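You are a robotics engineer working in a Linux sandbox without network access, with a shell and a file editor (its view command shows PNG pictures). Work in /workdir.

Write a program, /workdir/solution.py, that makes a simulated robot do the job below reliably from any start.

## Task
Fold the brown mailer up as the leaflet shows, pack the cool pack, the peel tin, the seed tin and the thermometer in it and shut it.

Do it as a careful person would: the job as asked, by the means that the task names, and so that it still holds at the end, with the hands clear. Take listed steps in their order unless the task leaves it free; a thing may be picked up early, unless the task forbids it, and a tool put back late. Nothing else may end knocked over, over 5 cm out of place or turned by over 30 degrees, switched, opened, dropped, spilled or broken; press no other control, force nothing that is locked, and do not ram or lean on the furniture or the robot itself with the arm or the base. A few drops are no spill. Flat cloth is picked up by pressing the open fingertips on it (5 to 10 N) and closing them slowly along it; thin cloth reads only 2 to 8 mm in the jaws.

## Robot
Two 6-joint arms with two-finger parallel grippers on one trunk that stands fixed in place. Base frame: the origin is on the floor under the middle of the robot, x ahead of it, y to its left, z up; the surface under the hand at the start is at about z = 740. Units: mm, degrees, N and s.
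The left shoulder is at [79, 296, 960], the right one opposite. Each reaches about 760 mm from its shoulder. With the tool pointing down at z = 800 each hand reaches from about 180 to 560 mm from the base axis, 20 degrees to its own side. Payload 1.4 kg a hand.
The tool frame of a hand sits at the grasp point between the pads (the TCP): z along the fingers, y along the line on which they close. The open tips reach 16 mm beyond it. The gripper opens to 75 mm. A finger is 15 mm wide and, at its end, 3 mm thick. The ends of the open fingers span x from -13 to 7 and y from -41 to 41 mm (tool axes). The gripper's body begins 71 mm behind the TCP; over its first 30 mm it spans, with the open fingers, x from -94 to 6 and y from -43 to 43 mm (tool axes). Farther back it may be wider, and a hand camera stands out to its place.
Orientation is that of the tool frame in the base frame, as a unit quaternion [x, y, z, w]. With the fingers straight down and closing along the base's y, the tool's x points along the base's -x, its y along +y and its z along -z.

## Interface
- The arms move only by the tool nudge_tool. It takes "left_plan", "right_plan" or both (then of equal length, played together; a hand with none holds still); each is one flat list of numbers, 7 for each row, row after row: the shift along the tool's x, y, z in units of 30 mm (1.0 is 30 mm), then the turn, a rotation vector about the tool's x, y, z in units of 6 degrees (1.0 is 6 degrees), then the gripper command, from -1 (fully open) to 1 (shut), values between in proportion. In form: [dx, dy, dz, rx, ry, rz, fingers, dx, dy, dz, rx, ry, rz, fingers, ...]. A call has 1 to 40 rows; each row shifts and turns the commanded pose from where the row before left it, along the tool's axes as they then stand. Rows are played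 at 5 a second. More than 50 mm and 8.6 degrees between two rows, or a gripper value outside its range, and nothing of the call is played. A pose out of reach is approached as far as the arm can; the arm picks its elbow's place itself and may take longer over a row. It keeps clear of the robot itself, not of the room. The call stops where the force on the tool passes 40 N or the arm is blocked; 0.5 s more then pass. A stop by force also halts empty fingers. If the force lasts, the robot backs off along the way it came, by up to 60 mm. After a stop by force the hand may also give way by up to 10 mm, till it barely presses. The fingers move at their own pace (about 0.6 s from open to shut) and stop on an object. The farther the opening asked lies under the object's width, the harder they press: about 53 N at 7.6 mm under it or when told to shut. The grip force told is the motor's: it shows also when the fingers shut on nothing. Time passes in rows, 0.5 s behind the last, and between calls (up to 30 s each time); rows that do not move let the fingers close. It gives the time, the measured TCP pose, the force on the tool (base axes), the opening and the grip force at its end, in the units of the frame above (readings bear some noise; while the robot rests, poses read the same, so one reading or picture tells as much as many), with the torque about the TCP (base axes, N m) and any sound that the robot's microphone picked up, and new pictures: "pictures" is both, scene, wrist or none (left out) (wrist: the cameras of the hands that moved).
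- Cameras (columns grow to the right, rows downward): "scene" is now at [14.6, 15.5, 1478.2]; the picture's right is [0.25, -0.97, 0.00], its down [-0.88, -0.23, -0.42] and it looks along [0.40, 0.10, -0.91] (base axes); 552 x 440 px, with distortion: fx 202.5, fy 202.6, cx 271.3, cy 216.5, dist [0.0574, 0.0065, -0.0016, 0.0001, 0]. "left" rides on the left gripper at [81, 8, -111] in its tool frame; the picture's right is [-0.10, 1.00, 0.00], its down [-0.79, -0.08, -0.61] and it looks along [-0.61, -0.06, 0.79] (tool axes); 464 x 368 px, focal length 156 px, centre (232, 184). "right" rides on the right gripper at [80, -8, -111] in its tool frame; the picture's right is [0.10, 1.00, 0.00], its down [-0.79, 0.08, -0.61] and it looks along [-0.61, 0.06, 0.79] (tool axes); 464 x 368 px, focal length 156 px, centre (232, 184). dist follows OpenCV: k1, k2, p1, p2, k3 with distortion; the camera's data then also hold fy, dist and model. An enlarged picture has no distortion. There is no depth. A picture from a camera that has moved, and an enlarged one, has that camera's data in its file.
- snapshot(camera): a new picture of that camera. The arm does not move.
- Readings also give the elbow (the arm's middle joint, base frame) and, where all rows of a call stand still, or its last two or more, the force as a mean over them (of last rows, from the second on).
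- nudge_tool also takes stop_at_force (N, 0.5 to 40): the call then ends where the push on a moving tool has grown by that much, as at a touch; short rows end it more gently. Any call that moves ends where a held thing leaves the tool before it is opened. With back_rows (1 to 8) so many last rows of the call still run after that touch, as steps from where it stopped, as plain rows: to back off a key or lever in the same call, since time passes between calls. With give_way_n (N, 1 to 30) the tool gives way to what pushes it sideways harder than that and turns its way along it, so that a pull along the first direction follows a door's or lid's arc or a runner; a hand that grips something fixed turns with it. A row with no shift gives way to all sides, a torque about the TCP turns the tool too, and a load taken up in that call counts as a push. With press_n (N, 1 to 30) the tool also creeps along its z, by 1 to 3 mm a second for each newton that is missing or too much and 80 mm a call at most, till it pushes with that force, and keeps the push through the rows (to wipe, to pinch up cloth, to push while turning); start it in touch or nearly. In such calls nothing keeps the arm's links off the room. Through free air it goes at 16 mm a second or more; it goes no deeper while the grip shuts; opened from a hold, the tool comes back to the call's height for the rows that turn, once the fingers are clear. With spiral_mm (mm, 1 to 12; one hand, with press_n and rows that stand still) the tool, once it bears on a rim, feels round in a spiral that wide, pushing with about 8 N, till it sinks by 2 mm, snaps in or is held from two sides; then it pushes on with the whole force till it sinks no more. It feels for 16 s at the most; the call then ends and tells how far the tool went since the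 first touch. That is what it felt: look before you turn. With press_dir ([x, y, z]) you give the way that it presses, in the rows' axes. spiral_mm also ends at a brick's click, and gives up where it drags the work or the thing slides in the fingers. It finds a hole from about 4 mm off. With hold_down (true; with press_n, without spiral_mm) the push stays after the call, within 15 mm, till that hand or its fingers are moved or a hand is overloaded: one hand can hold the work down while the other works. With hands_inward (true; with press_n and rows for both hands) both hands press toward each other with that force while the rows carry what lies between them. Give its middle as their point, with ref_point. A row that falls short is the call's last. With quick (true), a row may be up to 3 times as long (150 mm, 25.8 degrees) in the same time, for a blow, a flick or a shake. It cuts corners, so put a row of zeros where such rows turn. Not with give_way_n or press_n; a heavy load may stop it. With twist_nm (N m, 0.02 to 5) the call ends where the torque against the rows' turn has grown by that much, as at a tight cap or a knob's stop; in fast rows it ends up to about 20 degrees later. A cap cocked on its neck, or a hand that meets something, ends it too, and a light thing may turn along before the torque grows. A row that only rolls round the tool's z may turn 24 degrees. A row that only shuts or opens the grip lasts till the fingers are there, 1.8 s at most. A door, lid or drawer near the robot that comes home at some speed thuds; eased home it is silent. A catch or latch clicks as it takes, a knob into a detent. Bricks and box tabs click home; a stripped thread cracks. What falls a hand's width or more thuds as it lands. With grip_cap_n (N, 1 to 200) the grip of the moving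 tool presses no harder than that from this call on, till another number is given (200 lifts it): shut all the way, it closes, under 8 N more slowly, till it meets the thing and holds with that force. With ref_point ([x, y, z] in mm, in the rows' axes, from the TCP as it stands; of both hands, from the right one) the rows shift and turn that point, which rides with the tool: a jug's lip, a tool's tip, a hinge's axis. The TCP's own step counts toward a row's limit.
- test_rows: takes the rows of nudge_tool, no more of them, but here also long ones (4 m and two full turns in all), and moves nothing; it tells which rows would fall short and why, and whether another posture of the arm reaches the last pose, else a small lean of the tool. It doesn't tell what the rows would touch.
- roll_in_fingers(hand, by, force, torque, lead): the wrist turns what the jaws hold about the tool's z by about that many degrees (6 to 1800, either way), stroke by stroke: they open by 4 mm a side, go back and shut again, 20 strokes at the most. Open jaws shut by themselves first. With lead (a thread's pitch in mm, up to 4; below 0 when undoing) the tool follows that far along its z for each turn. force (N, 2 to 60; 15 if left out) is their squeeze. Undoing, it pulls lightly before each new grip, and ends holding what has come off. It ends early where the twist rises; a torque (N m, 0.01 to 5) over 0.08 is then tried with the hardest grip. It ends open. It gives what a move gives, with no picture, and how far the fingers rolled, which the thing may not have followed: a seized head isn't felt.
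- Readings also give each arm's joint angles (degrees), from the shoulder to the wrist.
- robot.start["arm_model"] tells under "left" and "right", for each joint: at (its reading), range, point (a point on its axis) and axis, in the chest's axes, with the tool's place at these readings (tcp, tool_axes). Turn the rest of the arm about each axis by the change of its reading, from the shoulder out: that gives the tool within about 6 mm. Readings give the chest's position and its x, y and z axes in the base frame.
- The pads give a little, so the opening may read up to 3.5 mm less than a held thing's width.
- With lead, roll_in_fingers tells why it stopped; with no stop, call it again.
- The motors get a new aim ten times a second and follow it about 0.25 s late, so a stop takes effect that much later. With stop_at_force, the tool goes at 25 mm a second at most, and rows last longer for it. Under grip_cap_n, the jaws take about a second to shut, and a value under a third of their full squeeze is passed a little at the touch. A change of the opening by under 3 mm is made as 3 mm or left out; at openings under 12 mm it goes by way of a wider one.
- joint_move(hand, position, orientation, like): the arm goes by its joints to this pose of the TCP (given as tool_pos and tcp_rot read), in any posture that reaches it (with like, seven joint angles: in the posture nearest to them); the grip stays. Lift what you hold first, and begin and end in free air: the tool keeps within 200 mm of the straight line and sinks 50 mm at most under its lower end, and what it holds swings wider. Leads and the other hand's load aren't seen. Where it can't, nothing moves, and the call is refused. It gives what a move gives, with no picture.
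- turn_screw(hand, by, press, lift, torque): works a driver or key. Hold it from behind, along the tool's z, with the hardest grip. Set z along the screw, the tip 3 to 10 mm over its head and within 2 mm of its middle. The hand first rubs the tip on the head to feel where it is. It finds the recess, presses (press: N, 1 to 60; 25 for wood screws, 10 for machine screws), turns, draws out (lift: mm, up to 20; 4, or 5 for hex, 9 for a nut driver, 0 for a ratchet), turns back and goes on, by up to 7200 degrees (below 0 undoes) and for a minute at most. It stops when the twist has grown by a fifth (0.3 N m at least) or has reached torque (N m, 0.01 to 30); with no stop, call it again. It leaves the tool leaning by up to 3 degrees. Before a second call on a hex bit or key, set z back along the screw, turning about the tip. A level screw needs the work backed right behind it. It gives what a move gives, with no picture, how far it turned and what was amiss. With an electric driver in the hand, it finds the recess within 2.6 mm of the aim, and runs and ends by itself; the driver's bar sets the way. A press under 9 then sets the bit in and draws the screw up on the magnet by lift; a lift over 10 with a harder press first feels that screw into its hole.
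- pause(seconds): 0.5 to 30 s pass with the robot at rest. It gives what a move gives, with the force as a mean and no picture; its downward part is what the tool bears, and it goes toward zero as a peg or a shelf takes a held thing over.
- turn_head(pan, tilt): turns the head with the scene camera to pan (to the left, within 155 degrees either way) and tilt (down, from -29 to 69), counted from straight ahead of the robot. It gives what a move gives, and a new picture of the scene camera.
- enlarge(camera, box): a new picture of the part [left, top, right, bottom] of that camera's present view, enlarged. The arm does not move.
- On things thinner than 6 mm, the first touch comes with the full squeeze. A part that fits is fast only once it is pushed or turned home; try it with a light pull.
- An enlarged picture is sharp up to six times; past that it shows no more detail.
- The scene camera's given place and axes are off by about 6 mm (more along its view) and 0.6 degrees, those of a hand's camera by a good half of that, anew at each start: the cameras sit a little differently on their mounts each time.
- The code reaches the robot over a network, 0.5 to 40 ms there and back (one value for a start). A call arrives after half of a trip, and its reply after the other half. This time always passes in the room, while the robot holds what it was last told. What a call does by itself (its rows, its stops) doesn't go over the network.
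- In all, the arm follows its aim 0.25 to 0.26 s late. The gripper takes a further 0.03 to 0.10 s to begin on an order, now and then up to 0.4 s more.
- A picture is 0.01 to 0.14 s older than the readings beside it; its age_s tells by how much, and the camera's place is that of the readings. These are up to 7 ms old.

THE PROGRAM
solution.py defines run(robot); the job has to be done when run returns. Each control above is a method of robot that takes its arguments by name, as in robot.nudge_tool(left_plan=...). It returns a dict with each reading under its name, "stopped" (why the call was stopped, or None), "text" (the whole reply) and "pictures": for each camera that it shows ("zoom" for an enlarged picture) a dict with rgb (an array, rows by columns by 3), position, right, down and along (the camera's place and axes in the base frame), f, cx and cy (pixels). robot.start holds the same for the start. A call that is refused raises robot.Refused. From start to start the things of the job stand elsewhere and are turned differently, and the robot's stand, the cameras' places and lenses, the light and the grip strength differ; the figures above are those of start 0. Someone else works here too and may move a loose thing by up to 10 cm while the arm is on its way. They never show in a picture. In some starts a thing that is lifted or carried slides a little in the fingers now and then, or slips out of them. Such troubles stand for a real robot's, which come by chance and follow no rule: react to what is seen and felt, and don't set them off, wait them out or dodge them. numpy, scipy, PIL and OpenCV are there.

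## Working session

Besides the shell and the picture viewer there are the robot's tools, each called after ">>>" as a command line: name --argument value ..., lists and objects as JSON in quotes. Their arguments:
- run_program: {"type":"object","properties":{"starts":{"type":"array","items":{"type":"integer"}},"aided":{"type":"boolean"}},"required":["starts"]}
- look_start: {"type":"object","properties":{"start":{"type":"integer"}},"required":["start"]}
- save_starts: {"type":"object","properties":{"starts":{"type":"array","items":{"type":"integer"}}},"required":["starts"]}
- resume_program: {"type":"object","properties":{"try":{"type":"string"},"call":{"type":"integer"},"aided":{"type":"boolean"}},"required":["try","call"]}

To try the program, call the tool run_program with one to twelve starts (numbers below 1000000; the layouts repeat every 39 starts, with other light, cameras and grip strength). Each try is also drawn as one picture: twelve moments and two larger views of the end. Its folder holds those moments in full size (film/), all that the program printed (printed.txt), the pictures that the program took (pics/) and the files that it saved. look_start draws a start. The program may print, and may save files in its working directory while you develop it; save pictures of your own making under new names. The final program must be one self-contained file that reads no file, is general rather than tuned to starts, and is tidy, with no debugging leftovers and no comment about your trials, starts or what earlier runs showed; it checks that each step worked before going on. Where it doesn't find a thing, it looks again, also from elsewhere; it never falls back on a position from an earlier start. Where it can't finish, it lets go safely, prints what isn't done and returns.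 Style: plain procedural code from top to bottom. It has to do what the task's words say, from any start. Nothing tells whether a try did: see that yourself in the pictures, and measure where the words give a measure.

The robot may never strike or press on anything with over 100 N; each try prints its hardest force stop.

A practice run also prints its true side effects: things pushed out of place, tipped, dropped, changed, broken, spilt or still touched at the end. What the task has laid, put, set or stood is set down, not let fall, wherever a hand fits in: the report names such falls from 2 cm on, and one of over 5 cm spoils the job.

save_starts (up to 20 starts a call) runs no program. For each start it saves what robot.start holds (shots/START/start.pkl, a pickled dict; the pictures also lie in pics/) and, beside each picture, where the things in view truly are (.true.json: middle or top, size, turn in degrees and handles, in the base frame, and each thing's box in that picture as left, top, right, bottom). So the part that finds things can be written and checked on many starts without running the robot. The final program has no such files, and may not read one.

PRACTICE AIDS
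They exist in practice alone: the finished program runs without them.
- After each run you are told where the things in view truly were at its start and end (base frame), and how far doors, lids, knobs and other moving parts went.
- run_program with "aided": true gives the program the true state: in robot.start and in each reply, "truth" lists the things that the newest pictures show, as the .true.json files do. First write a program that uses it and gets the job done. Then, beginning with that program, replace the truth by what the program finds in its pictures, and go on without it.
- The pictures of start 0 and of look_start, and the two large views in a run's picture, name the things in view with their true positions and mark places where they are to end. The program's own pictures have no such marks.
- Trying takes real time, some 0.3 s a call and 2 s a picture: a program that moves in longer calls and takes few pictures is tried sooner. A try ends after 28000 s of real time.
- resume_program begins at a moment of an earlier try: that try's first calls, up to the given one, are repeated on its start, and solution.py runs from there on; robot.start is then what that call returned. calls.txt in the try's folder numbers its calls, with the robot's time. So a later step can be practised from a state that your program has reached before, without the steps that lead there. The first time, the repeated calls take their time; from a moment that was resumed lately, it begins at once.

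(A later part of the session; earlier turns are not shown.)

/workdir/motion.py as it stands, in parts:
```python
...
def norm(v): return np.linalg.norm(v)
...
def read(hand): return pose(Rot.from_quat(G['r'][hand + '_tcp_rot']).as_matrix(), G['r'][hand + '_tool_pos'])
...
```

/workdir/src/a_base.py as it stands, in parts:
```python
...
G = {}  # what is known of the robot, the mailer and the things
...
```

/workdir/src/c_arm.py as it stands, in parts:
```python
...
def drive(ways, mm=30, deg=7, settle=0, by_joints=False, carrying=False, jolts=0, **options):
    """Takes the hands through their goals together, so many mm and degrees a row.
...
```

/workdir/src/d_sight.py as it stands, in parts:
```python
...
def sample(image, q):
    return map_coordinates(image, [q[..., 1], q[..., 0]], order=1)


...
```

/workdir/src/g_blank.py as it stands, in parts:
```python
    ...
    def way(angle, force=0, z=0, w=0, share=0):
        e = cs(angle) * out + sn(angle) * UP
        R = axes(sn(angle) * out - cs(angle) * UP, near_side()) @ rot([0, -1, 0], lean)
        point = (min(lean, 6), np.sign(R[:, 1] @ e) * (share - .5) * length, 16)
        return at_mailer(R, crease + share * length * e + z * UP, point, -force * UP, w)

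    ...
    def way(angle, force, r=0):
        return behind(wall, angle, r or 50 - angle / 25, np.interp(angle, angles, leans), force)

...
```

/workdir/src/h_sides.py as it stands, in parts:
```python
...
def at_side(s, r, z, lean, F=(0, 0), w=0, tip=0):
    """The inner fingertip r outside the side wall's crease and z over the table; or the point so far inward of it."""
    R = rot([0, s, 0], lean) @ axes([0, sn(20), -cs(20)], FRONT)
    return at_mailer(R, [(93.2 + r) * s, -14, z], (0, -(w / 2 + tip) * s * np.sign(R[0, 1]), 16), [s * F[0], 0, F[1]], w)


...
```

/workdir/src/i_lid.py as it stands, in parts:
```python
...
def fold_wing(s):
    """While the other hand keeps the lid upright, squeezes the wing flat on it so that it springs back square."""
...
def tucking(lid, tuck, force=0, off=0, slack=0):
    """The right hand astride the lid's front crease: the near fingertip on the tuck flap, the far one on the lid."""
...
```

```bash
cd /workdir && ls && wc -l src/*.py && cat build.py && cat src/i_lid.py
```

```text
__pycache__
act.py
build.py
cal0.py
dall.sh
dev
dev0.py
dev1.py
dry.py
ds.py
e1.py
e10.py
e2.py
e3.py
e4.py
e5.py
e6.py
e7.py
e8.py
e9.py
geo.py
job.py
kin.py
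lg.sh
lib.py
mk.sh
mont.py
motion.py
ndry.py
nlib.py
old
ov.py
pics
runs
shots
solution.py
src
start0
t1.py
t10.py
t11.py
t12.py
t13.py
t2.py
t3.py
t4.py
t5.py
t6.py
t7.py
t8.py
t9.py
tmp
top.py
trk.py
tt.py
u1.py
u2.py
u3.py
u4.py
u5.py
u6.py
u7.py
u8.py
vis0.py
x1.py
   78 src/a_base.py
  107 src/b_mailer.py
  294 src/c_arm.py
  218 src/d_sight.py
  104 src/e_calibrate.py
  243 src/f_things.py
  207 src/g_blank.py
  118 src/h_sides.py
  161 src/i_lid.py
  147 src/z_run.py
 1677 total
import sys, glob, re
src = '\n\n'.join(open(f).read().strip('\n') + '\n' for f in sorted(glob.glob('/workdir/src/*.py')))
if sys.argv[1:] == ['final']:
    src = ''.join(l for l in src.splitlines(True) if not l.lstrip().startswith('dbg('))
    assert 'dbg' not in src
else:
    src += '\n' + open('/workdir/dev/dev.py').read() + ''.join('\n' + open(f).read() for f in sys.argv[1:])
open('/workdir/solution.py', 'w').write(src)
compile(src, 'solution.py', 'exec')
# ---------------------------------------------------------------- the lid

def lid_frames(lid, tuck=0):
    return frames({'back': 89, 'lid': lid, 'tuck': tuck})


def at_wing(s, lid, angle, w, r=40, off=0):
    """The side's hand astride the lid's edge, one fingertip behind the wing when that is folded by the angle."""
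    R, depth = axes([-s * sn(62) * cs(5), -cs(62), -sn(62) * sn(5)], FRONT), 3.5 + off
    p = [s * (82.2 + r * cs(angle) + depth * sn(angle)), 178, 1.4 + r * sn(angle) - depth * cs(angle)]
    return moved(goal(R, p, (0, (w / 2 + 1.5) * np.sign(R[2, 1]), 16), w=w), G['B'] @ lid_frames(lid)['lid'])


def at_tuck(s, lid, tuck, w, off=0, force=0):
    """The side's hand astride the tuck flap, pushing down along the lid."""
    lean, F = 58 if s < 0 else 38, lid_frames(lid, max(tuck, 13 - lid))  # the arm cannot reach round from behind
    g = drawn_back(goal(axes([-s * sn(lean), -cs(lean), 0], FRONT), [18 * s, 240, 1.4], w=w), off)
    return dict(moved(g, G['B'] @ F['tuck']), F=-force * (G['B'] @ F['lid'])[:3, 1])


def at_front(s, z, w):
    return at_mailer(aim(42, 90 + 90 * s), [58 * s, -57, z], w=w)


def take_lid(s):
    """The hand of side s takes the front wall, and the other hand the tuck flap."""
    hand, holder, lid, tuck = HAND[s], HAND[-s], fold('lid'), fold('tuck')
    travel({holder: [above(stay(holder, w=70), 260), at_tuck(-s, lid, tuck, 70, 85)], hand: at_front(s, 95, 40)})
    drive({holder: at_tuck(-s, lid, tuck, 70), hand: at_front(s, 42, 40)}, 20)
    drive({holder: at_tuck(-s, lid, tuck, 0), hand: at_front(s, 42, 0)}, settle=3)
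    dbg(sh('top', holder))
    if width(holder) < 1:
        raise Stopped('the tuck flap is not in the fingers')


def leave_lid(s, tuck):
    hand, holder = HAND[s], HAND[-s]
    drive({holder: at_tuck(-s, 5, tuck, 0)}, 15)
    drive({holder: at_tuck(-s, 5, tuck, 70), hand: stay(hand, w=40)}, settle=2)
    drive({holder: at_tuck(-s, 5, tuck, 70, 70), hand: drawn_back(stay(hand), 70, 10)})
    G['folds'].update(lid=0, tuck=tuck)


def fold_wing(s):
    """While the other hand keeps the lid upright, squeezes the wing flat on it so that it springs back square."""
    hand, holder, tuck = HAND[s], HAND[-s], fold('tuck')
    take_lid(s)
    drive({holder: [at_tuck(-s, a, tuck, 0, 0, f) for a, f in zip(np.linspace(fold('lid'), 13, 4), (0, 4, 10, 18))]}, 15)
    drive({hand: at_front(s, 42, 40)}, settle=1)
    drive({hand: drawn_back(at_front(s, 42, 40), 80, 10)})
    G['folds']['lid'] = 10
    look({'lid': (2, 18)})
    lid = fold('lid')
    travel({hand: [moved(at_wing(s, lid, 0, 50, 130, -60), shift(20 * UP)), at_wing(s, lid, 0, 50, 85, 14)]})
    drive({hand: [at_wing(s, lid, 0, 50, 40, 12)] + [at_wing(s, lid, a, 50 + a / 7) for a in (0, 20, 40, 60, 80, 100, 115)]}, 12)
    drive({hand: [at_wing(s, lid, a, 40 * sn(a) + 3.5) for a in (120, 135, 150, 160)]}, 8, settle=2)
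    call('pause', seconds=7)
    dbg(peek('wing'))
    drive({hand: [at_wing(s, lid, a, 40 * sn(a) + 8) for a in (140, 120, 100)]
           + [at_wing(s, lid, 80, 55), at_wing(s, lid, 80, 55, off=50)]}, 15)
    G['folds']['wing' + END[s]] = 92
    leave_lid(s, tuck)


def fold_tuck():
    """Sets the tuck flap's crease."""
    take_lid(-1)
    first = (fold('lid') + 4, fold('tuck') + 10)
    drive({'right': [at_tuck(1, *a, 0) for a in (first, (8, 40), (0, 62), (-10, 83), (-20, 100))]}, 12, 5, settle=2)
    dbg(peek('tuck'))
    drive({'right': [at_tuck(1, *a, 0) for a in ((-10, 80), (5, 60), (22, 50))]}, 12, 5)
    leave_lid(-1, 50)


def lid_from_side():
    """Measures the lid and the tuck flap with the left hand's camera; from above they hide in the mailer's outline."""
    travel({'left': at_mailer(axes([sn(40), 0, -cs(40)], FRONT), [-140, 65, 165])}, settle=1)
    p = hand_view('left')
    G['folds'] = fit_mailer(p, evidence(p), G['B'], G['folds'], {'lid': (-20, 92), 'tuck': (0, 110)})[1]
    dbg(report('side', ['lid', 'tuck']))
    go_home('left')
    return fold('lid')


def tucking(lid, tuck, force=0, off=0, slack=0):
    """The right hand astride the lid's front crease: the near fingertip on the tuck flap, the far one on the lid."""
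    F, lean = lid_frames(lid, tuck), lid - 27 + max(116 - tuck, 0) / 3
    R = axes([0, sn(lean), -cs(lean)], [1, 0, 0]) @ rot([0, -1, 0], 38)
    near, side = xf(F['tuck'], [0, 224 + np.interp(tuck, [50, 85], [39, 35]), -off]), np.sign(R[1, 1])
    w = min(xf(inv(F['lid']), near)[2] / -(side * R[:, 1] @ F['lid'][:3, 2]) + slack, 66)
    return at_mailer(R, near, (6, -side * w / 2, 16), -force * F['lid'][:3, 1], w)


def on_lid(lid, force=0, off=0):
    """The left hand's fingertips on the lid."""
    F, R = lid_frames(lid)['lid'], axes([sn(35), 0, -cs(35)], FRONT)
    return at_mailer(R, xf(F, [-50, 186, -off]), lowest(R), force * F[:3, 2])


def hold_side_wall():
    hold('left', axes([sn(40), 0, -cs(40)], FRONT), (-90, -8, 60), 25, 60)


def open_lid():
    """Pushes a half shut lid upright again, with a fingertip between the wing and the tuck flap."""
    def way(lid, u, depth):
        return at_mailer(from_side(1, 68, 0), xf(lid_frames(lid)['lid'], [u, 227, depth]))

    lid = fold('lid')
    hold_side_wall()
    travel({'right': [above(stay('right', w=0), 170), way(lid, 130, 30)]})
    drive({'right': [way(lid, 64, 30)] + [way(a, 64, 14) for a in np.linspace(lid, -17, 6)]}, 15)
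    dbg(sh('open', 'right'), peek('open'))
    drive({'right': [way(-5, 64, 14), way(8, 64, 30), way(8, 150, 30)]}, 20)
    let_go('left', 60, 40)
    G['folds']['lid'] = 5


def tuck_in():
    """Pinches the tuck flap in and brings it down behind the front wall; the left hand takes the lid over."""
    lid, tuck = fold('lid'), fold('tuck')
    hold_side_wall()
    travel({'right': [above(stay('right'), 260), drawn_back(tucking(lid, tuck, 0, 12, 35), 50)]})
    drive({'right': [tucking(lid, tuck, 0, off, 35) for off in (12, 0)]}, 15)
    drive({'right': [tucking(max(a, lid), *more) for a, *more in
                     ((14, 58, 2, 0, 30), (19, 74, 4, 0, 22), (21, 90, 6, 0, 14), (22, 105, 7, 0, 8), (23, 118, 8, 0, 4), (25, 125, 5, 0, -4))]}, 8, 4, 1)
    dbg(sh('pinch', 'right'), peek('pinch'))
    if gap(where('right'), stay('right')['T'])[0] > 11 or not .5 < G['reply']['right_finger_force'] < 20:
        raise Stopped('the tuck flap has not folded')
    let_go('left', 70, 10)
    dbg(sh('alone', 'right'), peek('alone'))
    drive({'right': [tucking(a, 125, 1 + (a < 40), 0, -4) for a in (35, 50, 60, 68)]}, 8, 4)
    dbg(sh('68', 'right'), peek('68'))
    travel({'left': drawn_back(on_lid(68), 40)})
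    drive({'left': [on_lid(68, 0, 10), on_lid(72, 5)]}, 8, settle=1)
    drive({'right': [tucking(70, 104, 0, 2, 22), drawn_back(tucking(70, 104, 0, 6, 22), 70)]}, 8, 4)
    dbg(sh('free', 'left'), peek('free'))


def press_lid(lid):
    drive({'left': [on_lid(a, force) for a, force in ((lid, 5), (90, 6), (90, 13))]}, 6)
    go_home('right')
    call('pause', seconds=4)
    dbg(sh('90', 'left'), peek('90'))
    drive({'left': [on_lid(90, 0, off) for off in (5, 70)]}, 15)
    G['folds'].update(lid=90, tuck=90)


def shut_lid():
    """Does what the lid needs next, by how it stands."""
    lid = fold('lid')
    if lid > 64:
        travel({'left': [above(stay('left', w=0), 170), drawn_back(on_lid(lid), 40)]})
        press_lid(lid)
    elif lid > 24:
        open_lid()
    elif fold('tuck') < 38:
        fold_tuck()
    else:
        tuck_in()
        press_lid(80)
```

```bash
cd /workdir && python3 build.py final && wc solution.py && (python3 -m pyflakes solution.py 2>&1 | head) ; python3 - <<'E'
import ast,re,collections
s=open('/workdir/solution.py').read()
t=ast.parse(s)
names=collections.Counter(re.findall(r'[A-Za-z_]\w*',s))
for n in t.body:
    if isinstance(n,ast.FunctionDef):
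        if names[n.name]<2: print('unused fn',n.name)
        # unused locals
        st=set();ld=set()
        for m in ast.walk(n):
            if isinstance(m,ast.Name):
                (st if isinstance(m.ctx,ast.Store) else ld).add(m.id)
            if isinstance(m,ast.arg): st.add(m.arg)
        u=[x for x in st-ld if x!='_']
        if u: print(n.name,'unused',u)
    elif isinstance(n,ast.Assign):
        for m in ast.walk(n):
            if isinstance(m,ast.Name) and isinstance(m.ctx,ast.Store) and names[m.id]<2: print('unused const',m.id)
    elif isinstance(n,(ast.Import,ast.ImportFrom)):
        for a in n.names:
            nm=a.asname or a.name
            if names[nm]<2: print('unused import',nm)
print([ (i+1,len(l)) for i,l in enumerate(s.splitlines()) if len(l)>130])
print([l for l in s.splitlines() if re.search(r'open\(|truth|imwrite|savez|pickle',l)])
print('\n'.join(l for l in s.splitlines() if 'print(' in l))
E
grep -n '#' solution.py | grep -v -- '-----' | cut -c1-200
```

```text
 1643 10991 76503 solution.py
python3.13: No module named pyflakes
unused fn run
[(200, 132), (563, 134), (939, 138), (1021, 139), (1183, 138), (1310, 147), (1311, 133), (1334, 134), (1469, 154), (1556, 138), (1564, 142), (1585, 143), (1605, 138), (1619, 142)]
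[]
            print(f'Gave up at {why}. Not done:', ', '.join(list(STEPS)[i:]))
    print('The mailer is folded, packed and shut.')
13:G = {}  # what is known of the robot, the mailer and the things
82:# Its frame: origin on the table under the middle of its floor, u to the right, v toward the lid.
86:MIDDLE = np.array([0, 60, CARD])  # of the flat blank
107:# panel: the panel that it hangs on, a point of their crease, the way out from the crease, the outline when flat
194:STIFFNESS = np.array([200, 330, 250, 27, 30, 10]) * np.pi / 180  # N m per degree
195:PLAY = np.array([.12, .3, .12, .55, .6, .55])  # degrees by which friction makes a joint trail
196:SAG = np.array([0, .02, .13, .55, .7, 1.0])  # degrees per N m of weight that the readings do not show
286:# A goal holds a hand's pose T, the point of the tool that does the work, the force F there and the opening w.
434:        if abs(excess) > 3.5 and excess * total >= 0:  # not to and fro: the joints' friction turns round with the hand
453:    for h in hands or SIDE:  # rows add up from the robot's own aim, which stops and shortfalls change: set it anew
461:    order = sorted(SIDE, key=lambda h: width(h) < 1)  # a shut hand may be holding the mailer down, and leaves last
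629:    weight /= np.maximum(5 * sample(blur(drawn, 2), q), 1)  # an edge of the picture counts once, however many lie on it
641:    if 'back' in names:  # the floor shifts under walls whose tops stay
702:# postures for the left hand's views: offset from the blank, height, turn of the hand, its lean, and where to
1033:    elif in_mailer(G['things'][name]):  # too close to a wall for the fingers
1079:    far = start[0] > end[0] + 50  # turned there, it might sweep what stands behind it
1166:    crease = np.r_[PANELS[wall][1], 0] - 24 * near_side()  # beside the front wall's thumb notch
1183:    drive({hand: [way(*a) for a in np.linspace((136, 6.5), (146, 26 if holder else 20), 18)]}, jolts=3)  # slowly: the ears meet the floor
1186:        drive({hand: dict(way(152, 0), F=way(172, 37)['F'])})  # nearly straight down, or the mailer would slide
1201:        drive({hand: [poke('back', r, 34, 72), poke('back', 152, 28, 72)]}, 15)  # under the lid, which by now stands by itself
1242:# From here on the front wall faces the robot; s is 1 for the right side and -1 for the left.
1328:    drive({hand: at_side(s, -8.2, 36, 0, w=9.6)}, 1.5, settle=2)  # rising, for the tabs ride over the floor
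1329:    for _ in range(3):  # a light grip is only to be had by way of a hard one
1364:    lean, F = 58 if s < 0 else 38, lid_frames(lid, max(tuck, 13 - lid))  # the arm cannot reach round from behind
1609:            clear = abs(P[:, 0]).max() < 76 and -48 < P[:, 1].min() and P[:, 1].max() < 60  # of the wings and the tuck flap
```

```bash
cd /workdir && cat src/e_calibrate.py src/z_run.py
```

```text
# ---------------------------------------------------------------- calibrating the arms and cameras on the flat blank

FINGER_ENDS = np.array([[6, -39, 15.5], [6, 39, 15.5]])
ARM_SPREAD = np.array([1, 1, 1, 2, 2, 2, 3, 3, 3, .35, .35, .35, 1e-3, .04, .1, .3, .4, .5, 4, 4, 1])
EYE_SPREAD = np.array([6, 6, 10, .01, .01, .01])
# postures for the left hand's views: offset from the blank, height, turn of the hand, its lean, and where to
FIRST_VIEWS = [(0, 90, 850, -10, 10, -40), (20, 0, 820, -70, 25, -70), (-30, 30, 820, 30, 20, -20), (30, -10, 850, -30, 35, -50)]
SECOND_VIEWS = [(0, 130, 825, 0, 55, -90), (0, 70, 830, -110, 25, -100), (0, -20, 820, 0, 8, 0), (-10, 60, 820, 0, 35, -60)]


def fit_outline(p, B):
    """The camera's pose in the flat blank's frame, the weights of that pose, and the share of the outline matched."""
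    rgb, C, free = p['rgb'].astype(float), inv(B) @ p['pose'], EDGE_GAP > 8
    warm, bright = blur(rgb[..., 0] - np.exp(G['grey'][1]) * rgb[..., 2], .6), rgb.sum(2)
    X = np.c_[EDGE[free], np.full(free.sum(), CARD)]

    def pixels(points, change=np.zeros(6)):
        return project(dict(p, pose=C @ twist(change)), points)

    for reach in 24, 16, 10, 6, 4, 3, 3:
        q = pixels(X)
        n = (pixels(X + EDGE_ALONG[free, :3] / 2) - q) @ [[0, 1], [-1, 0]]
        n /= norm(n, axis=1)[:, None] + 1e-9
        offsets = np.arange(-reach - 3, reach + 3.1, .5)
        Q = q[:, None] + n[:, None] * offsets[:, None]
        c, light = (map_coordinates(image, [Q[..., 1], Q[..., 0]], order=1, mode='nearest') for image in (warm, bright))
        step = (c[:, 4:-8] - c[:, 8:-4]) * (light[:, 12:] > .45 * light[:, :-12])
        best = step[:, 1:-1].argmax(1) + 1
        a, b, c = (step[np.arange(len(q)), best + k] for k in (-1, 0, 1))
        off = offsets[6:-6][best] + .5 * np.clip(.5 * (a - c) / np.minimum(a - 2 * b + c, -1e-6), -1, 1)
        shown = (xf(inv(C), X)[:, 2] > 20) & ((q > 3) & (q < np.array(rgb.shape[1::-1]) - 4)).all(1)
        found = shown & (b > .25 * np.percentile(b, 80))
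        J = np.transpose([((pixels(X, d) - q) * n).sum(1) / d.sum() for d in np.diag([.1] * 3 + [1e-3] * 3)])
        x = np.zeros(6)
        for k in range(1, 9):
            w = found / (1 + ((off - J @ x) / max(.35, reach / 3 / k)) ** 2) ** 2
            H = J.T @ (J * w[:, None]) + np.diag([1e-3] * 3 + [20] * 3) * reach
            x = np.linalg.solve(H, J.T @ (w * off))
        C = C @ twist(x)
    weights = inv(np.linalg.cholesky(.6 * inv(H) + np.diag([.5] * 3 + [np.radians(.08)] * 3) ** 2))
    return C, weights, (found & (abs(off - J @ x) < 1)).sum() / max(shown.sum(), 100)


def finger_end(p, guess):
    """The pixel of a dark fingertip near where it is expected, or None."""
    scale = p['f'] / 156.5
    left, top = np.round(guess - 11 * scale).astype(int).clip(0)
    part = blur(p['rgb'].mean(2), .8)[top:int(guess[1] + 11 * scale), left:int(guess[0] + 11 * scale)]
    dark, light = np.percentile(part, 4), np.median(part[:len(part) // 4])
    labels = cv2.connectedComponents(np.uint8(part < (dark + light) / 2))[1]
    rows, cols = np.nonzero(labels == max(labels[-1], key=lambda k: k and (labels == k).sum()))
    if light > dark + 15 and rows.min() > 0:
        return np.array([left + cols[rows < rows.min() + 2 * scale].mean(), top + rows.min() - .5])


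def hand_views(hand, postures):
    """The hand camera's poses over the blank in several postures, and where the fingertips are in its picture."""
    s, views, close = SIDE[hand], [], []
    x, y = np.clip(xf(G['B'], MIDDLE)[:2], (350, -130), (440, 130))
    for dx, dy, z, turn, lean, toward in postures:
        R = rot([sn(s * toward), -cs(s * toward), 0], lean) @ aim(0, s * turn)
        travel({hand: goal(R, [x + dx, y + s * dy, z], (0, 0, 0), w=75)}, settle=1)
        C, weights, share = fit_outline(hand_view(hand), G['B'])
        dbg(share < .5 and say('view', hand, '%.2f' % share))
        if share > .4:
            q = inverse(hand, reading(hand))[0]
            views.append((hand, (q, weight_torques(hand, q)), C, weights))
        if z < 840:
            close.append(call('enlarge', camera=hand, box=[168, 113, 296, 214.5])['pictures']['zoom'])
    go_home(hand)
    p = dict(close[0], rgb=np.max([c['rgb'] for c in close], 0), pose=MOUNT[hand])
    ends = [(hand, dict(p, rgb=None), X, finger_end(p, project(p, X))) for X in FINGER_ENDS]
    return views, [end for end in ends if end[3] is not None]


def calibrate(postures):
    """Adds a round of views of the blank, and finds the errors of the arms and the head camera from all rounds."""
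    (views, ends), (more_views, more_ends) = hand_views('left', postures), hand_views('right', postures)
    if look()[0] > 5 or min(len(views), len(more_views)) < 2:
        raise Stopped('the blank did not lie still')
    p = mailer_view()
    G['rounds'].append((place_of(G['B']), views + more_views + [('head', camera(p), *fit_outline(p, G['B'])[:2])]))
    G['ends'] += ends + more_ends

    def unpack(x):
        blanks = [flat(*place + 20 * change) for (place, _), change in zip(G['rounds'], x[48:].reshape(-1, 3))]
        return {'left': x[:21] * ARM_SPREAD, 'right': x[21:42] * ARM_SPREAD}, twist(x[42:48] * EYE_SPREAD), blanks

    def misfit(x):
        (errors, eye, blanks), rest = unpack(x), [x]
        for B, (_, seen) in zip(blanks, G['rounds']):
            for by, read, C, weights in seen:
                T = read @ eye if by == 'head' else true_pose(by, errors[by], *read) @ mount(by, errors[by])
                E = inv(B @ C) @ T
                rest.append(weights @ np.r_[E[:3, 3], rotvec(E[:3, :3])])
        for hand, close, X, pixel in G['ends']:
            rest.append((project(dict(close, pose=mount(hand, errors[hand])), X) - pixel) * 450 / close['f'])
        return np.concatenate(rest)

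    best = least_squares(misfit, np.zeros(48 + 3 * len(G['rounds'])), loss='soft_l1', f_scale=2.5, max_nfev=15)
    errors, G['eye'], (*_, G['B']) = unpack(best.x)
    for hand in SIDE:
        G[hand]['errors'] = errors[hand]
    dbg(say('calibrated', len(views + more_views), len(G['ends']), 'cost %.0f' % best.cost, 'eye', G['eye'][:3, 3], np.degrees(rotvec(G['eye'][:3, :3])), errors['left'][:6], errors['right'][:6]))
# ---------------------------------------------------------------- the job

def until(what, done, act, free=None, tries=5):
    """Does a step and looks at what came of it, until it is done; a mailer that has strayed is first drawn back."""
    dbg(mark(what))
    for tried in range(tries + 1):
        try:
            if tried:
                look(free)
            if done():
                return
            if tried < tries:
                dbg(tried and say('AGAIN', what))
                if 'work place' in G and fold('lid') < 12 and not lies_at(G['work place'], 28, 7):
                    dbg(say('AGAIN: strayed', place_of(G['B'])))
                    draw_round(G['work place'])
                else:
                    act()
                go_home()
        except Stopped as why:
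            dbg(say('FAILED', what, why))
            if not withdraw():
                raise Unfinished(f'{what}: {why}') from None
    raise Unfinished(what)


def begin():
    """Finds the table and the blank, and calibrates on it."""
    go_home(out=460)
    head = call('turn_head', pan=0, tilt=60)['pictures']['scene']
    G['head'] = dict(head, pose=camera(head), size=np.array(head['rgb'].shape[1::-1]))
    p = overview()
    survey_table(p)
    search_mailer(p, 180)
    look()
    until('finding out where the hands are', lambda: G['rounds'], lambda: calibrate(FIRST_VIEWS))


def lay_out():
    """Moves the things out of the way and slides the blank crosswise before the robot."""
    s = 1 if abs(wrapped(place_of(G['B'])[2])) < 90 else -1
    target = flat(max(350, G['edge'] + 75), -60 * s, 90 - 90 * s)
    swept = np.concatenate([xf(on_the_way(G['B'], target, t), card_points({}, 27))[:, :2] for t in np.linspace(0, 1, 9)])
    until('finding the things', lambda: len(G['things']) == len(THINGS), lambda: [find(name) for name in THINGS])

    def aside(name):
        place = G['things'][name]
        near = norm([place[0] - 60, abs(place[1]) - 300]) < 560
        return near and abs(place[1]) > 345 and norm(swept - place[:2], axis=1).min() > 40 + THINGS[name][0] / 2

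    for name in sorted(THINGS, key=lambda name: -abs(G['things'][name][1])):
        until(f'moving the {name} aside', lambda: find(name) or aside(name), lambda: park(name, swept), tries=5)
    until('sliding the blank into place', lambda: lies_at(target, 20, 7), lambda: slide(target), tries=10)
    until('finding out where the hands are', lambda: len(G['rounds']) > 1, lambda: calibrate(SECOND_VIEWS))


def long_walls():
    lid_hand = 'left' if near_side()[0] < 0 else 'right'
    until('lifting the front wall', lambda: fold('front') > 13, lambda: pinch_up(OTHER[lid_hand], 'front', 35, 58), {'front': (0, 45)}, 6)
    until('lifting the tuck flap', lambda: fold('tuck') > 15, lambda: pinch_up(lid_hand, 'tuck', 0, 52.5), {'tuck': (0, 60)}, 6)
    until('folding the back wall up', lambda: fold('back') > 79, lambda: raise_back(lid_hand),
          {'back': (0, 100), 'lid': (-45, 45), 'tuck': (0, 60)})
    until('folding the front wall up', lambda: fold('front') > 83, lambda: raise_front(OTHER[lid_hand]),
          {'front': (10, 100), 'back': (65, 100), 'lid': (-45, 20)})
    target = flat(max(390, G['edge'] + 75), 0, -90)
    until('turning the mailer to face the robot', lambda: lies_at(target, 18, 6), lambda: draw_round(target),
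          {'front': (65, 100), 'back': (65, 100), 'lid': (-45, 20), 'tuck': (0, 60), 'front ear left': (-50, 0), 'front ear right': (-50, 0)})
    G['work place'] = target


def ears(s):
    names = {wall: wall + ' ear' + END[s] for wall in ('back', 'front')}

    def act():
        hold_floor(s)
        for wall, name in names.items():
            if fold(name) < 72:
                fold_ear(s, wall)
        go_home(HAND[s])
        let_go(HAND[-s])

    until(f'folding the{END[s]} ears in', lambda: min(map(fold, names.values())) >= 72, act,
          {'front': (60, 100), 'back': (60, 100), 'lid': (-45, 20), **dict.fromkeys(names.values(), (-50, 110))})


def side(s):
    outer, top, inner = (name + END[s] for name in ('outer', 'top', 'inner'))
    until(f'lifting the{END[s]} inner wall', lambda: fold(inner) > 12, lambda: pinch_up(HAND[s], inner, 10, 55.4, 32, 20), {inner: (0, 45)}, 6)

    def act():
        hold_floor(s)
        for wall in 'back', 'front':
            if fold(wall) < 84:
                straighten(s, wall)
        sprung_open = fold(outer) >= 35
        if not sprung_open:
            crease_side(s)
        roll_side(s, 23 if sprung_open else 16)
        press_home(s)
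        go_home(HAND[s])
        let_go(HAND[-s])

    until(f'folding the{END[s]} side wall', lambda: fold(outer) > 82 and fold(top) + fold(inner) > 165, act,
          {'front': (70, 100), 'back': (70, 100), 'lid': (-45, 20), outer: (0, 92), top: (0, 95), inner: (0, 105)})


def packing():
    for name, u, base in (('cool pack', -32, None), ('peel tin', 32, None), ('seed tin', 0, 'peel tin'), ('thermometer', 0, 'cool pack')):
        def packed():
            find(name)
            P = xf(inv(G['B']), placed(outline(name, 0, 0), G['things'][name][None, :3])[0])
            clear = abs(P[:, 0]).max() < 76 and -48 < P[:, 1].min() and P[:, 1].max() < 60  # of the wings and the tuck flap
            return clear and G['laid'] == name or name in G['packed']

        until(f'packing the {name}', packed, lambda: pack(name, u, base), tries=8)
        G['packed'].add(name)


def closing():
    for s in END:
        wing = 'wing' + END[s]
        until(f'folding the{END[s]} wing', lambda: fold(wing) > 82, lambda: fold_wing(s), {'lid': (-45, 40), 'tuck': (0, 60), wing: (0, 120)})
    until('folding the tuck flap', lambda: fold('tuck') > 38, fold_tuck, {'lid': (-30, 40), 'tuck': (0, 80)})
    until('shutting the lid', lambda: lid_from_side() > 85, shut_lid, {'lid': (-10, 91), 'tuck': (0, 100)}, 9)


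STEPS = {'finding the mailer': begin, 'laying it out': lay_out, 'the front and back walls': long_walls,
         'the right ears': lambda: ears(1), 'the left ears': lambda: ears(-1),
         'the right side wall': lambda: side(1), 'the left side wall': lambda: side(-1),
         'packing': packing, 'shutting the mailer': closing}


def run(robot):
    G.update(robot=robot, reply=robot.start, eye=np.eye(4), B=flat(400, 0, 0), folds={}, things={}, packed=set(),
             laid=None, grips=[], rounds=[], ends=[], dips={})
    dbg(log('start', robot.start))
    for hand in SIDE:
        G[hand] = dict(goal=goal(np.eye(3), UP, w=75), errors=np.zeros(21), trailing=np.zeros(6))
        take_stock(hand)
    for i, step in enumerate(STEPS.values()):
        try:
            step()
        except (Stopped, Unfinished) as why:
            withdraw()
            print(f'Gave up at {why}. Not done:', ', '.join(list(STEPS)[i:]))
            return
    print('The mailer is folded, packed and shut.')
```

```bash
cd /workdir && cp -r src tmp/src_127 && awk 'length>130 && $1 !~ /^dbg\(/ {print FILENAME": "FNR": "$0}' src/*.py; awk 'length>120 && length<=130 && $1 !~ /^dbg\(/' src/*.py | wc -l; grep -n 'dbg' src/*.py | grep -v '^\S*\s*dbg(' | head
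```

```text
src/c_arm.py: 15: HAND_CORNERS = np.array([(x, s * y, z) for s in (-1, 1) for x, y, z in ((6, 40, 16), (-92, 56, -56), (-94, 56, -101), (97, 20, -96),
src/d_sight.py: 84:     share = sample(np.float32(bare & ~arms), q).reshape(len(xs), -1).sum(1) / sample(np.float32(~arms), q).reshape(len(xs), -1).sum(1)
src/f_things.py: 141:             tried = sum(h == hand and max(norm(p - place[:2]), abs(wrapped(t - toward)), abs(a - lean)) < 18 for p, h, t, a in G['grips'])
src/f_things.py: 228:     crowded = np.maximum(115 - norm(spots[:, None, :2] - others, axis=2).min(1), 90 - norm(spots[:, None, :2] - keep_clear, axis=2).min(1))
src/g_blank.py: 149:     drive({hand: [way(*a) for a in np.linspace((136, 6.5), (146, 26 if holder else 20), 18)]}, jolts=3)  # slowly: the ears meet the floor
src/h_sides.py: 73:     drive({hand: [on_inner(s, 90, a, 25 + a / 4, 10 + a / 20, 56 - a / 2, 4 + a / 16, 25, 3 - a / 28, a / 16) for a in (20, 40, 60, 80)]}, 4, 4, 2)
src/h_sides.py: 75:     drive({hand: [on_inner(s, 90, 35, 15, 13, 35, 0, 25), on_inner(s, 65, 20, 15, 13, 50, 0, 30), at_side(s, 50, 90, 55, w=70)]}, 12)
src/h_sides.py: 104:     drive({hand: [at_side(s, -8.2, z, 0, (0, -force), tip=4.8) for z, force in ((30, 8), (27, 14), (24, 19), (21, 22))]}, 1, settle=2)
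src/i_lid.py: 126:                      ((14, 58, 2, 0, 30), (19, 74, 4, 0, 22), (21, 90, 6, 0, 14), (22, 105, 7, 0, 8), (23, 118, 8, 0, 4), (25, 125, 5, 0, -4))]}, 8, 4, 1)
src/z_run.py: 59:     until('lifting the front wall', lambda: fold('front') > 13, lambda: pinch_up(OTHER[lid_hand], 'front', 35, 58), {'front': (0, 45)}, 6)
src/z_run.py: 67:           {'front': (65, 100), 'back': (65, 100), 'lid': (-45, 20), 'tuck': (0, 60), 'front ear left': (-50, 0), 'front ear right': (-50, 0)})
src/z_run.py: 88:     until(f'lifting the{END[s]} inner wall', lambda: fold(inner) > 12, lambda: pinch_up(HAND[s], inner, 10, 55.4, 32, 20), {inner: (0, 45)}, 6)
src/z_run.py: 108:     for name, u, base in (('cool pack', -32, None), ('peel tin', 32, None), ('seed tin', 0, 'peel tin'), ('thermometer', 0, 'cool pack')):
src/z_run.py: 122:         until(f'folding the{END[s]} wing', lambda: fold(wing) > 82, lambda: fold_wing(s), {'lid': (-45, 40), 'tuck': (0, 60), wing: (0, 120)})
26
```

```bash
cd /workdir && python3 - <<'E'
import re
def sub(f,a,b):
    p='/workdir/src/'+f; s=open(p).read(); assert s.count(a)==1,(f,a); open(p,'w').write(s.replace(a,b))
s=open('src/c_arm.py').read(); i=s.index('HAND_CORNERS ='); print(s[i:i+400])
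s=open('src/f_things.py').read(); i=s.index('    crowded ='); print(s[i-300:i+400])
sub('d_sight.py',"""    share = sample(np.float32(bare & ~arms), q).reshape(len(xs), -1).sum(1) / sample(np.float32(~arms), q).reshape(len(xs), -1).sum(1)""",
"""    share = np.divide(*(sample(np.float32(mask), q).reshape(len(xs), -1).sum(1) for mask in (bare & ~arms, ~arms)))""")
sub('f_things.py',"""< 18 for p, h, t, a in G['grips'])""","""< 18
                        for p, h, t, a in G['grips'])""")
sub('f_things.py',""".min(1), 90 - norm(spots[:, None, :2] - keep_clear""",""".min(1),
                         90 - norm(spots[:, None, :2] - keep_clear""")
sub('g_blank.py',"""    drive({hand: [way(*a) for a in np.linspace((136, 6.5), (146, 26 if holder else 20), 18)]}, jolts=3)  # slowly: the ears meet the floor""",
"""    slowly = np.linspace((136, 6.5), (146, 26 if holder else 20), 18)  # the ears meet the floor
    drive({hand: [way(*a) for a in slowly]}, jolts=3)""")
sub('h_sides.py',"""3 - a / 28, a / 16) for a in (20, 40, 60, 80)]}, 4, 4, 2)""","""3 - a / 28, a / 16)
                  for a in (20, 40, 60, 80)]}, 4, 4, 2)""")
sub('h_sides.py',"""0, 30), at_side(s, 50, 90, 55, w=70)]}, 12)""","""0, 30),
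                  at_side(s, 50, 90, 55, w=70)]}, 12)""")
sub('h_sides.py',"""tip=4.8) for z, force in ((30, 8), (27, 14), (24, 19), (21, 22))]}, 1, settle=2)""","""tip=4.8)
                  for z, force in ((30, 8), (27, 14), (24, 19), (21, 22))]}, 1, settle=2)""")
sub('i_lid.py',"""    drive({'right': [tucking(max(a, lid), *more) for a, *more in
                     ((14, 58, 2, 0, 30), (19, 74, 4, 0, 22), (21, 90, 6, 0, 14), (22, 105, 7, 0, 8), (23, 118, 8, 0, 4), (25, 125, 5, 0, -4))]}, 8, 4, 1)""",
"""    pinch = (14, 58, 2, 30), (19, 74, 4, 22), (21, 90, 6, 14), (22, 105, 7, 8), (23, 118, 8, 4), (25, 125, 5, -4)
    drive({'right': [tucking(max(a, lid), b, force, 0, slack) for a, b, force, slack in pinch]}, 8, 4, 1)""")
sub('z_run.py',"""'front', 35, 58), {'front': (0, 45)}, 6)""","""'front', 35, 58),
          {'front': (0, 45)}, 6)""")
sub('z_run.py',"""'tuck', 0, 52.5), {'tuck': (0, 60)}, 6)""","""'tuck', 0, 52.5),
          {'tuck': (0, 60)}, 6)""")
sub('z_run.py',"""'tuck': (0, 60), 'front ear left': (-50, 0), 'front""","""'tuck': (0, 60),
           'front ear left': (-50, 0), 'front""")
sub('z_run.py',"""32, 20), {inner: (0, 45)}, 6)""","""32, 20),
          {inner: (0, 45)}, 6)""")
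sub('z_run.py',"""    for name, u, base in (('cool pack', -32, None), ('peel tin', 32, None), ('seed tin', 0, 'peel tin'), ('thermometer', 0, 'cool pack')):""",
"""    for name, u, base in (('cool pack', -32, None), ('peel tin', 32, None),
                          ('seed tin', 0, 'peel tin'), ('thermometer', 0, 'cool pack')):""")
sub('z_run.py',"""lambda: fold_wing(s), {'lid'""","""lambda: fold_wing(s),
              {'lid'""")
E
sed -n 12,20p src/c_arm.py; sed -n 78,90p src/d_sight.py; grep -n "slowly" src/*.py
```

```text
HAND_CORNERS = np.array([(x, s * y, z) for s in (-1, 1) for x, y, z in ((6, 40, 16), (-92, 56, -56), (-94, 56, -101), (97, 20, -96),
                                                                        (97, 20, -130), (-80, 50, -200), (-8, 50, -200))])


def forward(hand, q):
    """The tool's pose, and a point and the direction of each joint's axis."""
    s = SIDE[hand]
    points = np.array(
e, away from the others and from the points to be kept clear."""
    s = np.sign(G['things'][name][1])
    spots = grid(np.arange(max(G['edge'] + 60, 330), 600, 30), s * np.array([400, 445, 490]), [0, 60, -60], [0])
    others = np.array([p[:2] for other, p in G['things'].items() if other != name])
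    crowded = np.maximum(115 - norm(spots[:, None, :2] - others, axis=2).min(1), 90 - norm(spots[:, None, :2] - keep_clear, axis=2).min(1))
    shunned = norm(spots[:, :2] - (420, 400 * s), axis=1) / 15 + crowded.clip(0) + abs(spots[:, 2]) / 15
    if not move_thing(name, np.c_[spots, shunned][crowded < max(20, crowded.min() + 5)], range(-40, 51, 10)):
        raise Unfinished(f'the {name} is out 
MASSES = np.array([0, 1.4, 1.0, .45, .4, .7])
MOUNT = {'left': twist(np.array([80.45, 7.72, -111.41, -.496, -.5476, 1.6018])),
         'right': twist(np.array([80.48, -7.76, -110.64, -.5337, -.4833, 1.4155]))}
HAND_CORNERS = np.array([(x, s * y, z) for s in (-1, 1) for x, y, z in ((6, 40, 16), (-92, 56, -56), (-94, 56, -101), (97, 20, -96),
                                                                        (97, 20, -130), (-80, 50, -200), (-8, 50, -200))])


def forward(hand, q):
    """The tool's pose, and a point and the direction of each joint's axis."""
    t, X, arms = tints(p), on_table(p), arms_in(p)
    middle = t[(abs(X[..., 0] - 480) < 110) & (abs(X[..., 1]) < 520) & ~arms]
    G['grey'] = np.median(middle[abs(middle[:, 1] - np.percentile(middle[:, 1], 25)) < .1], 0)
    bare = (abs(t[..., :2] - G['grey'][:2]) < [.5, .13]).all(2)
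    xs = np.arange(440, 203, -4)
    q = project(p, grid(xs, np.arange(-520, 521, 5), [TABLE]))
    share = np.divide(*(sample(np.float32(mask), q).reshape(len(xs), -1).sum(1) for mask in (bare & ~arms, ~arms)))
    G['edge'] = next((x for x, s in zip(xs, share) if s < .3), xs[-1])


def placed(points, places):
    """A set of points at each of many places (x, y, yaw) on the table."""
    (u, v, z), x, y, c, s = points.T, places[:, :1], places[:, 1:2], cs(places[:, 2:]), sn(places[:, 2:])
src/g_blank.py:149:    slowly = np.linspace((136, 6.5), (146, 26 if holder else 20), 18)  # the ears meet the floor
src/g_blank.py:150:    drive({hand: [way(*a) for a in slowly]}, jolts=3)
```

```bash
cd /workdir && python3 - <<'E'
p='/workdir/src/c_arm.py'; s=open(p).read()
a=s[s.index('HAND_CORNERS ='):s.index('\n\n\ndef forward')]
s=s.replace(a,"""HAND_CORNERS = np.array([(x, s * y, z) for s in (-1, 1) for x, y, z in (
    (6, 40, 16), (-92, 56, -56), (-94, 56, -101), (97, 20, -96), (97, 20, -130), (-80, 50, -200), (-8, 50, -200))])""")
open(p,'w').write(s)
E
diff -r tmp/src_127 src | grep -c '^[<>]'; python3 build.py final && cp solution.py tmp/final_1.py && python3 -c "
import importlib.util as u
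s=u.spec_from_file_location('s','/workdir/solution.py');m=u.module_from_spec(s);s.loader.exec_module(m);print('ok')"; python3 -c "
for n in range(200,240): print(n,n%39,end=' | ')"
```

```text
46
ok
200 5 | 201 6 | 202 7 | 203 8 | 204 9 | 205 10 | 206 11 | 207 12 | 208 13 | 209 14 | 210 15 | 211 16 | 212 17 | 213 18 | 214 19 | 215 20 | 216 21 | 217 22 | 218 23 | 219 24 | 220 25 | 221 26 | 222 27 | 223 28 | 224 29 | 225 30 | 226 31 | 227 32 | 228 33 | 229 34 | 230 35 | 231 36 | 232 37 | 233 38 | 234 0 | 235 1 | 236 2 | 237 3 | 238 4 | 239 5 | 
```

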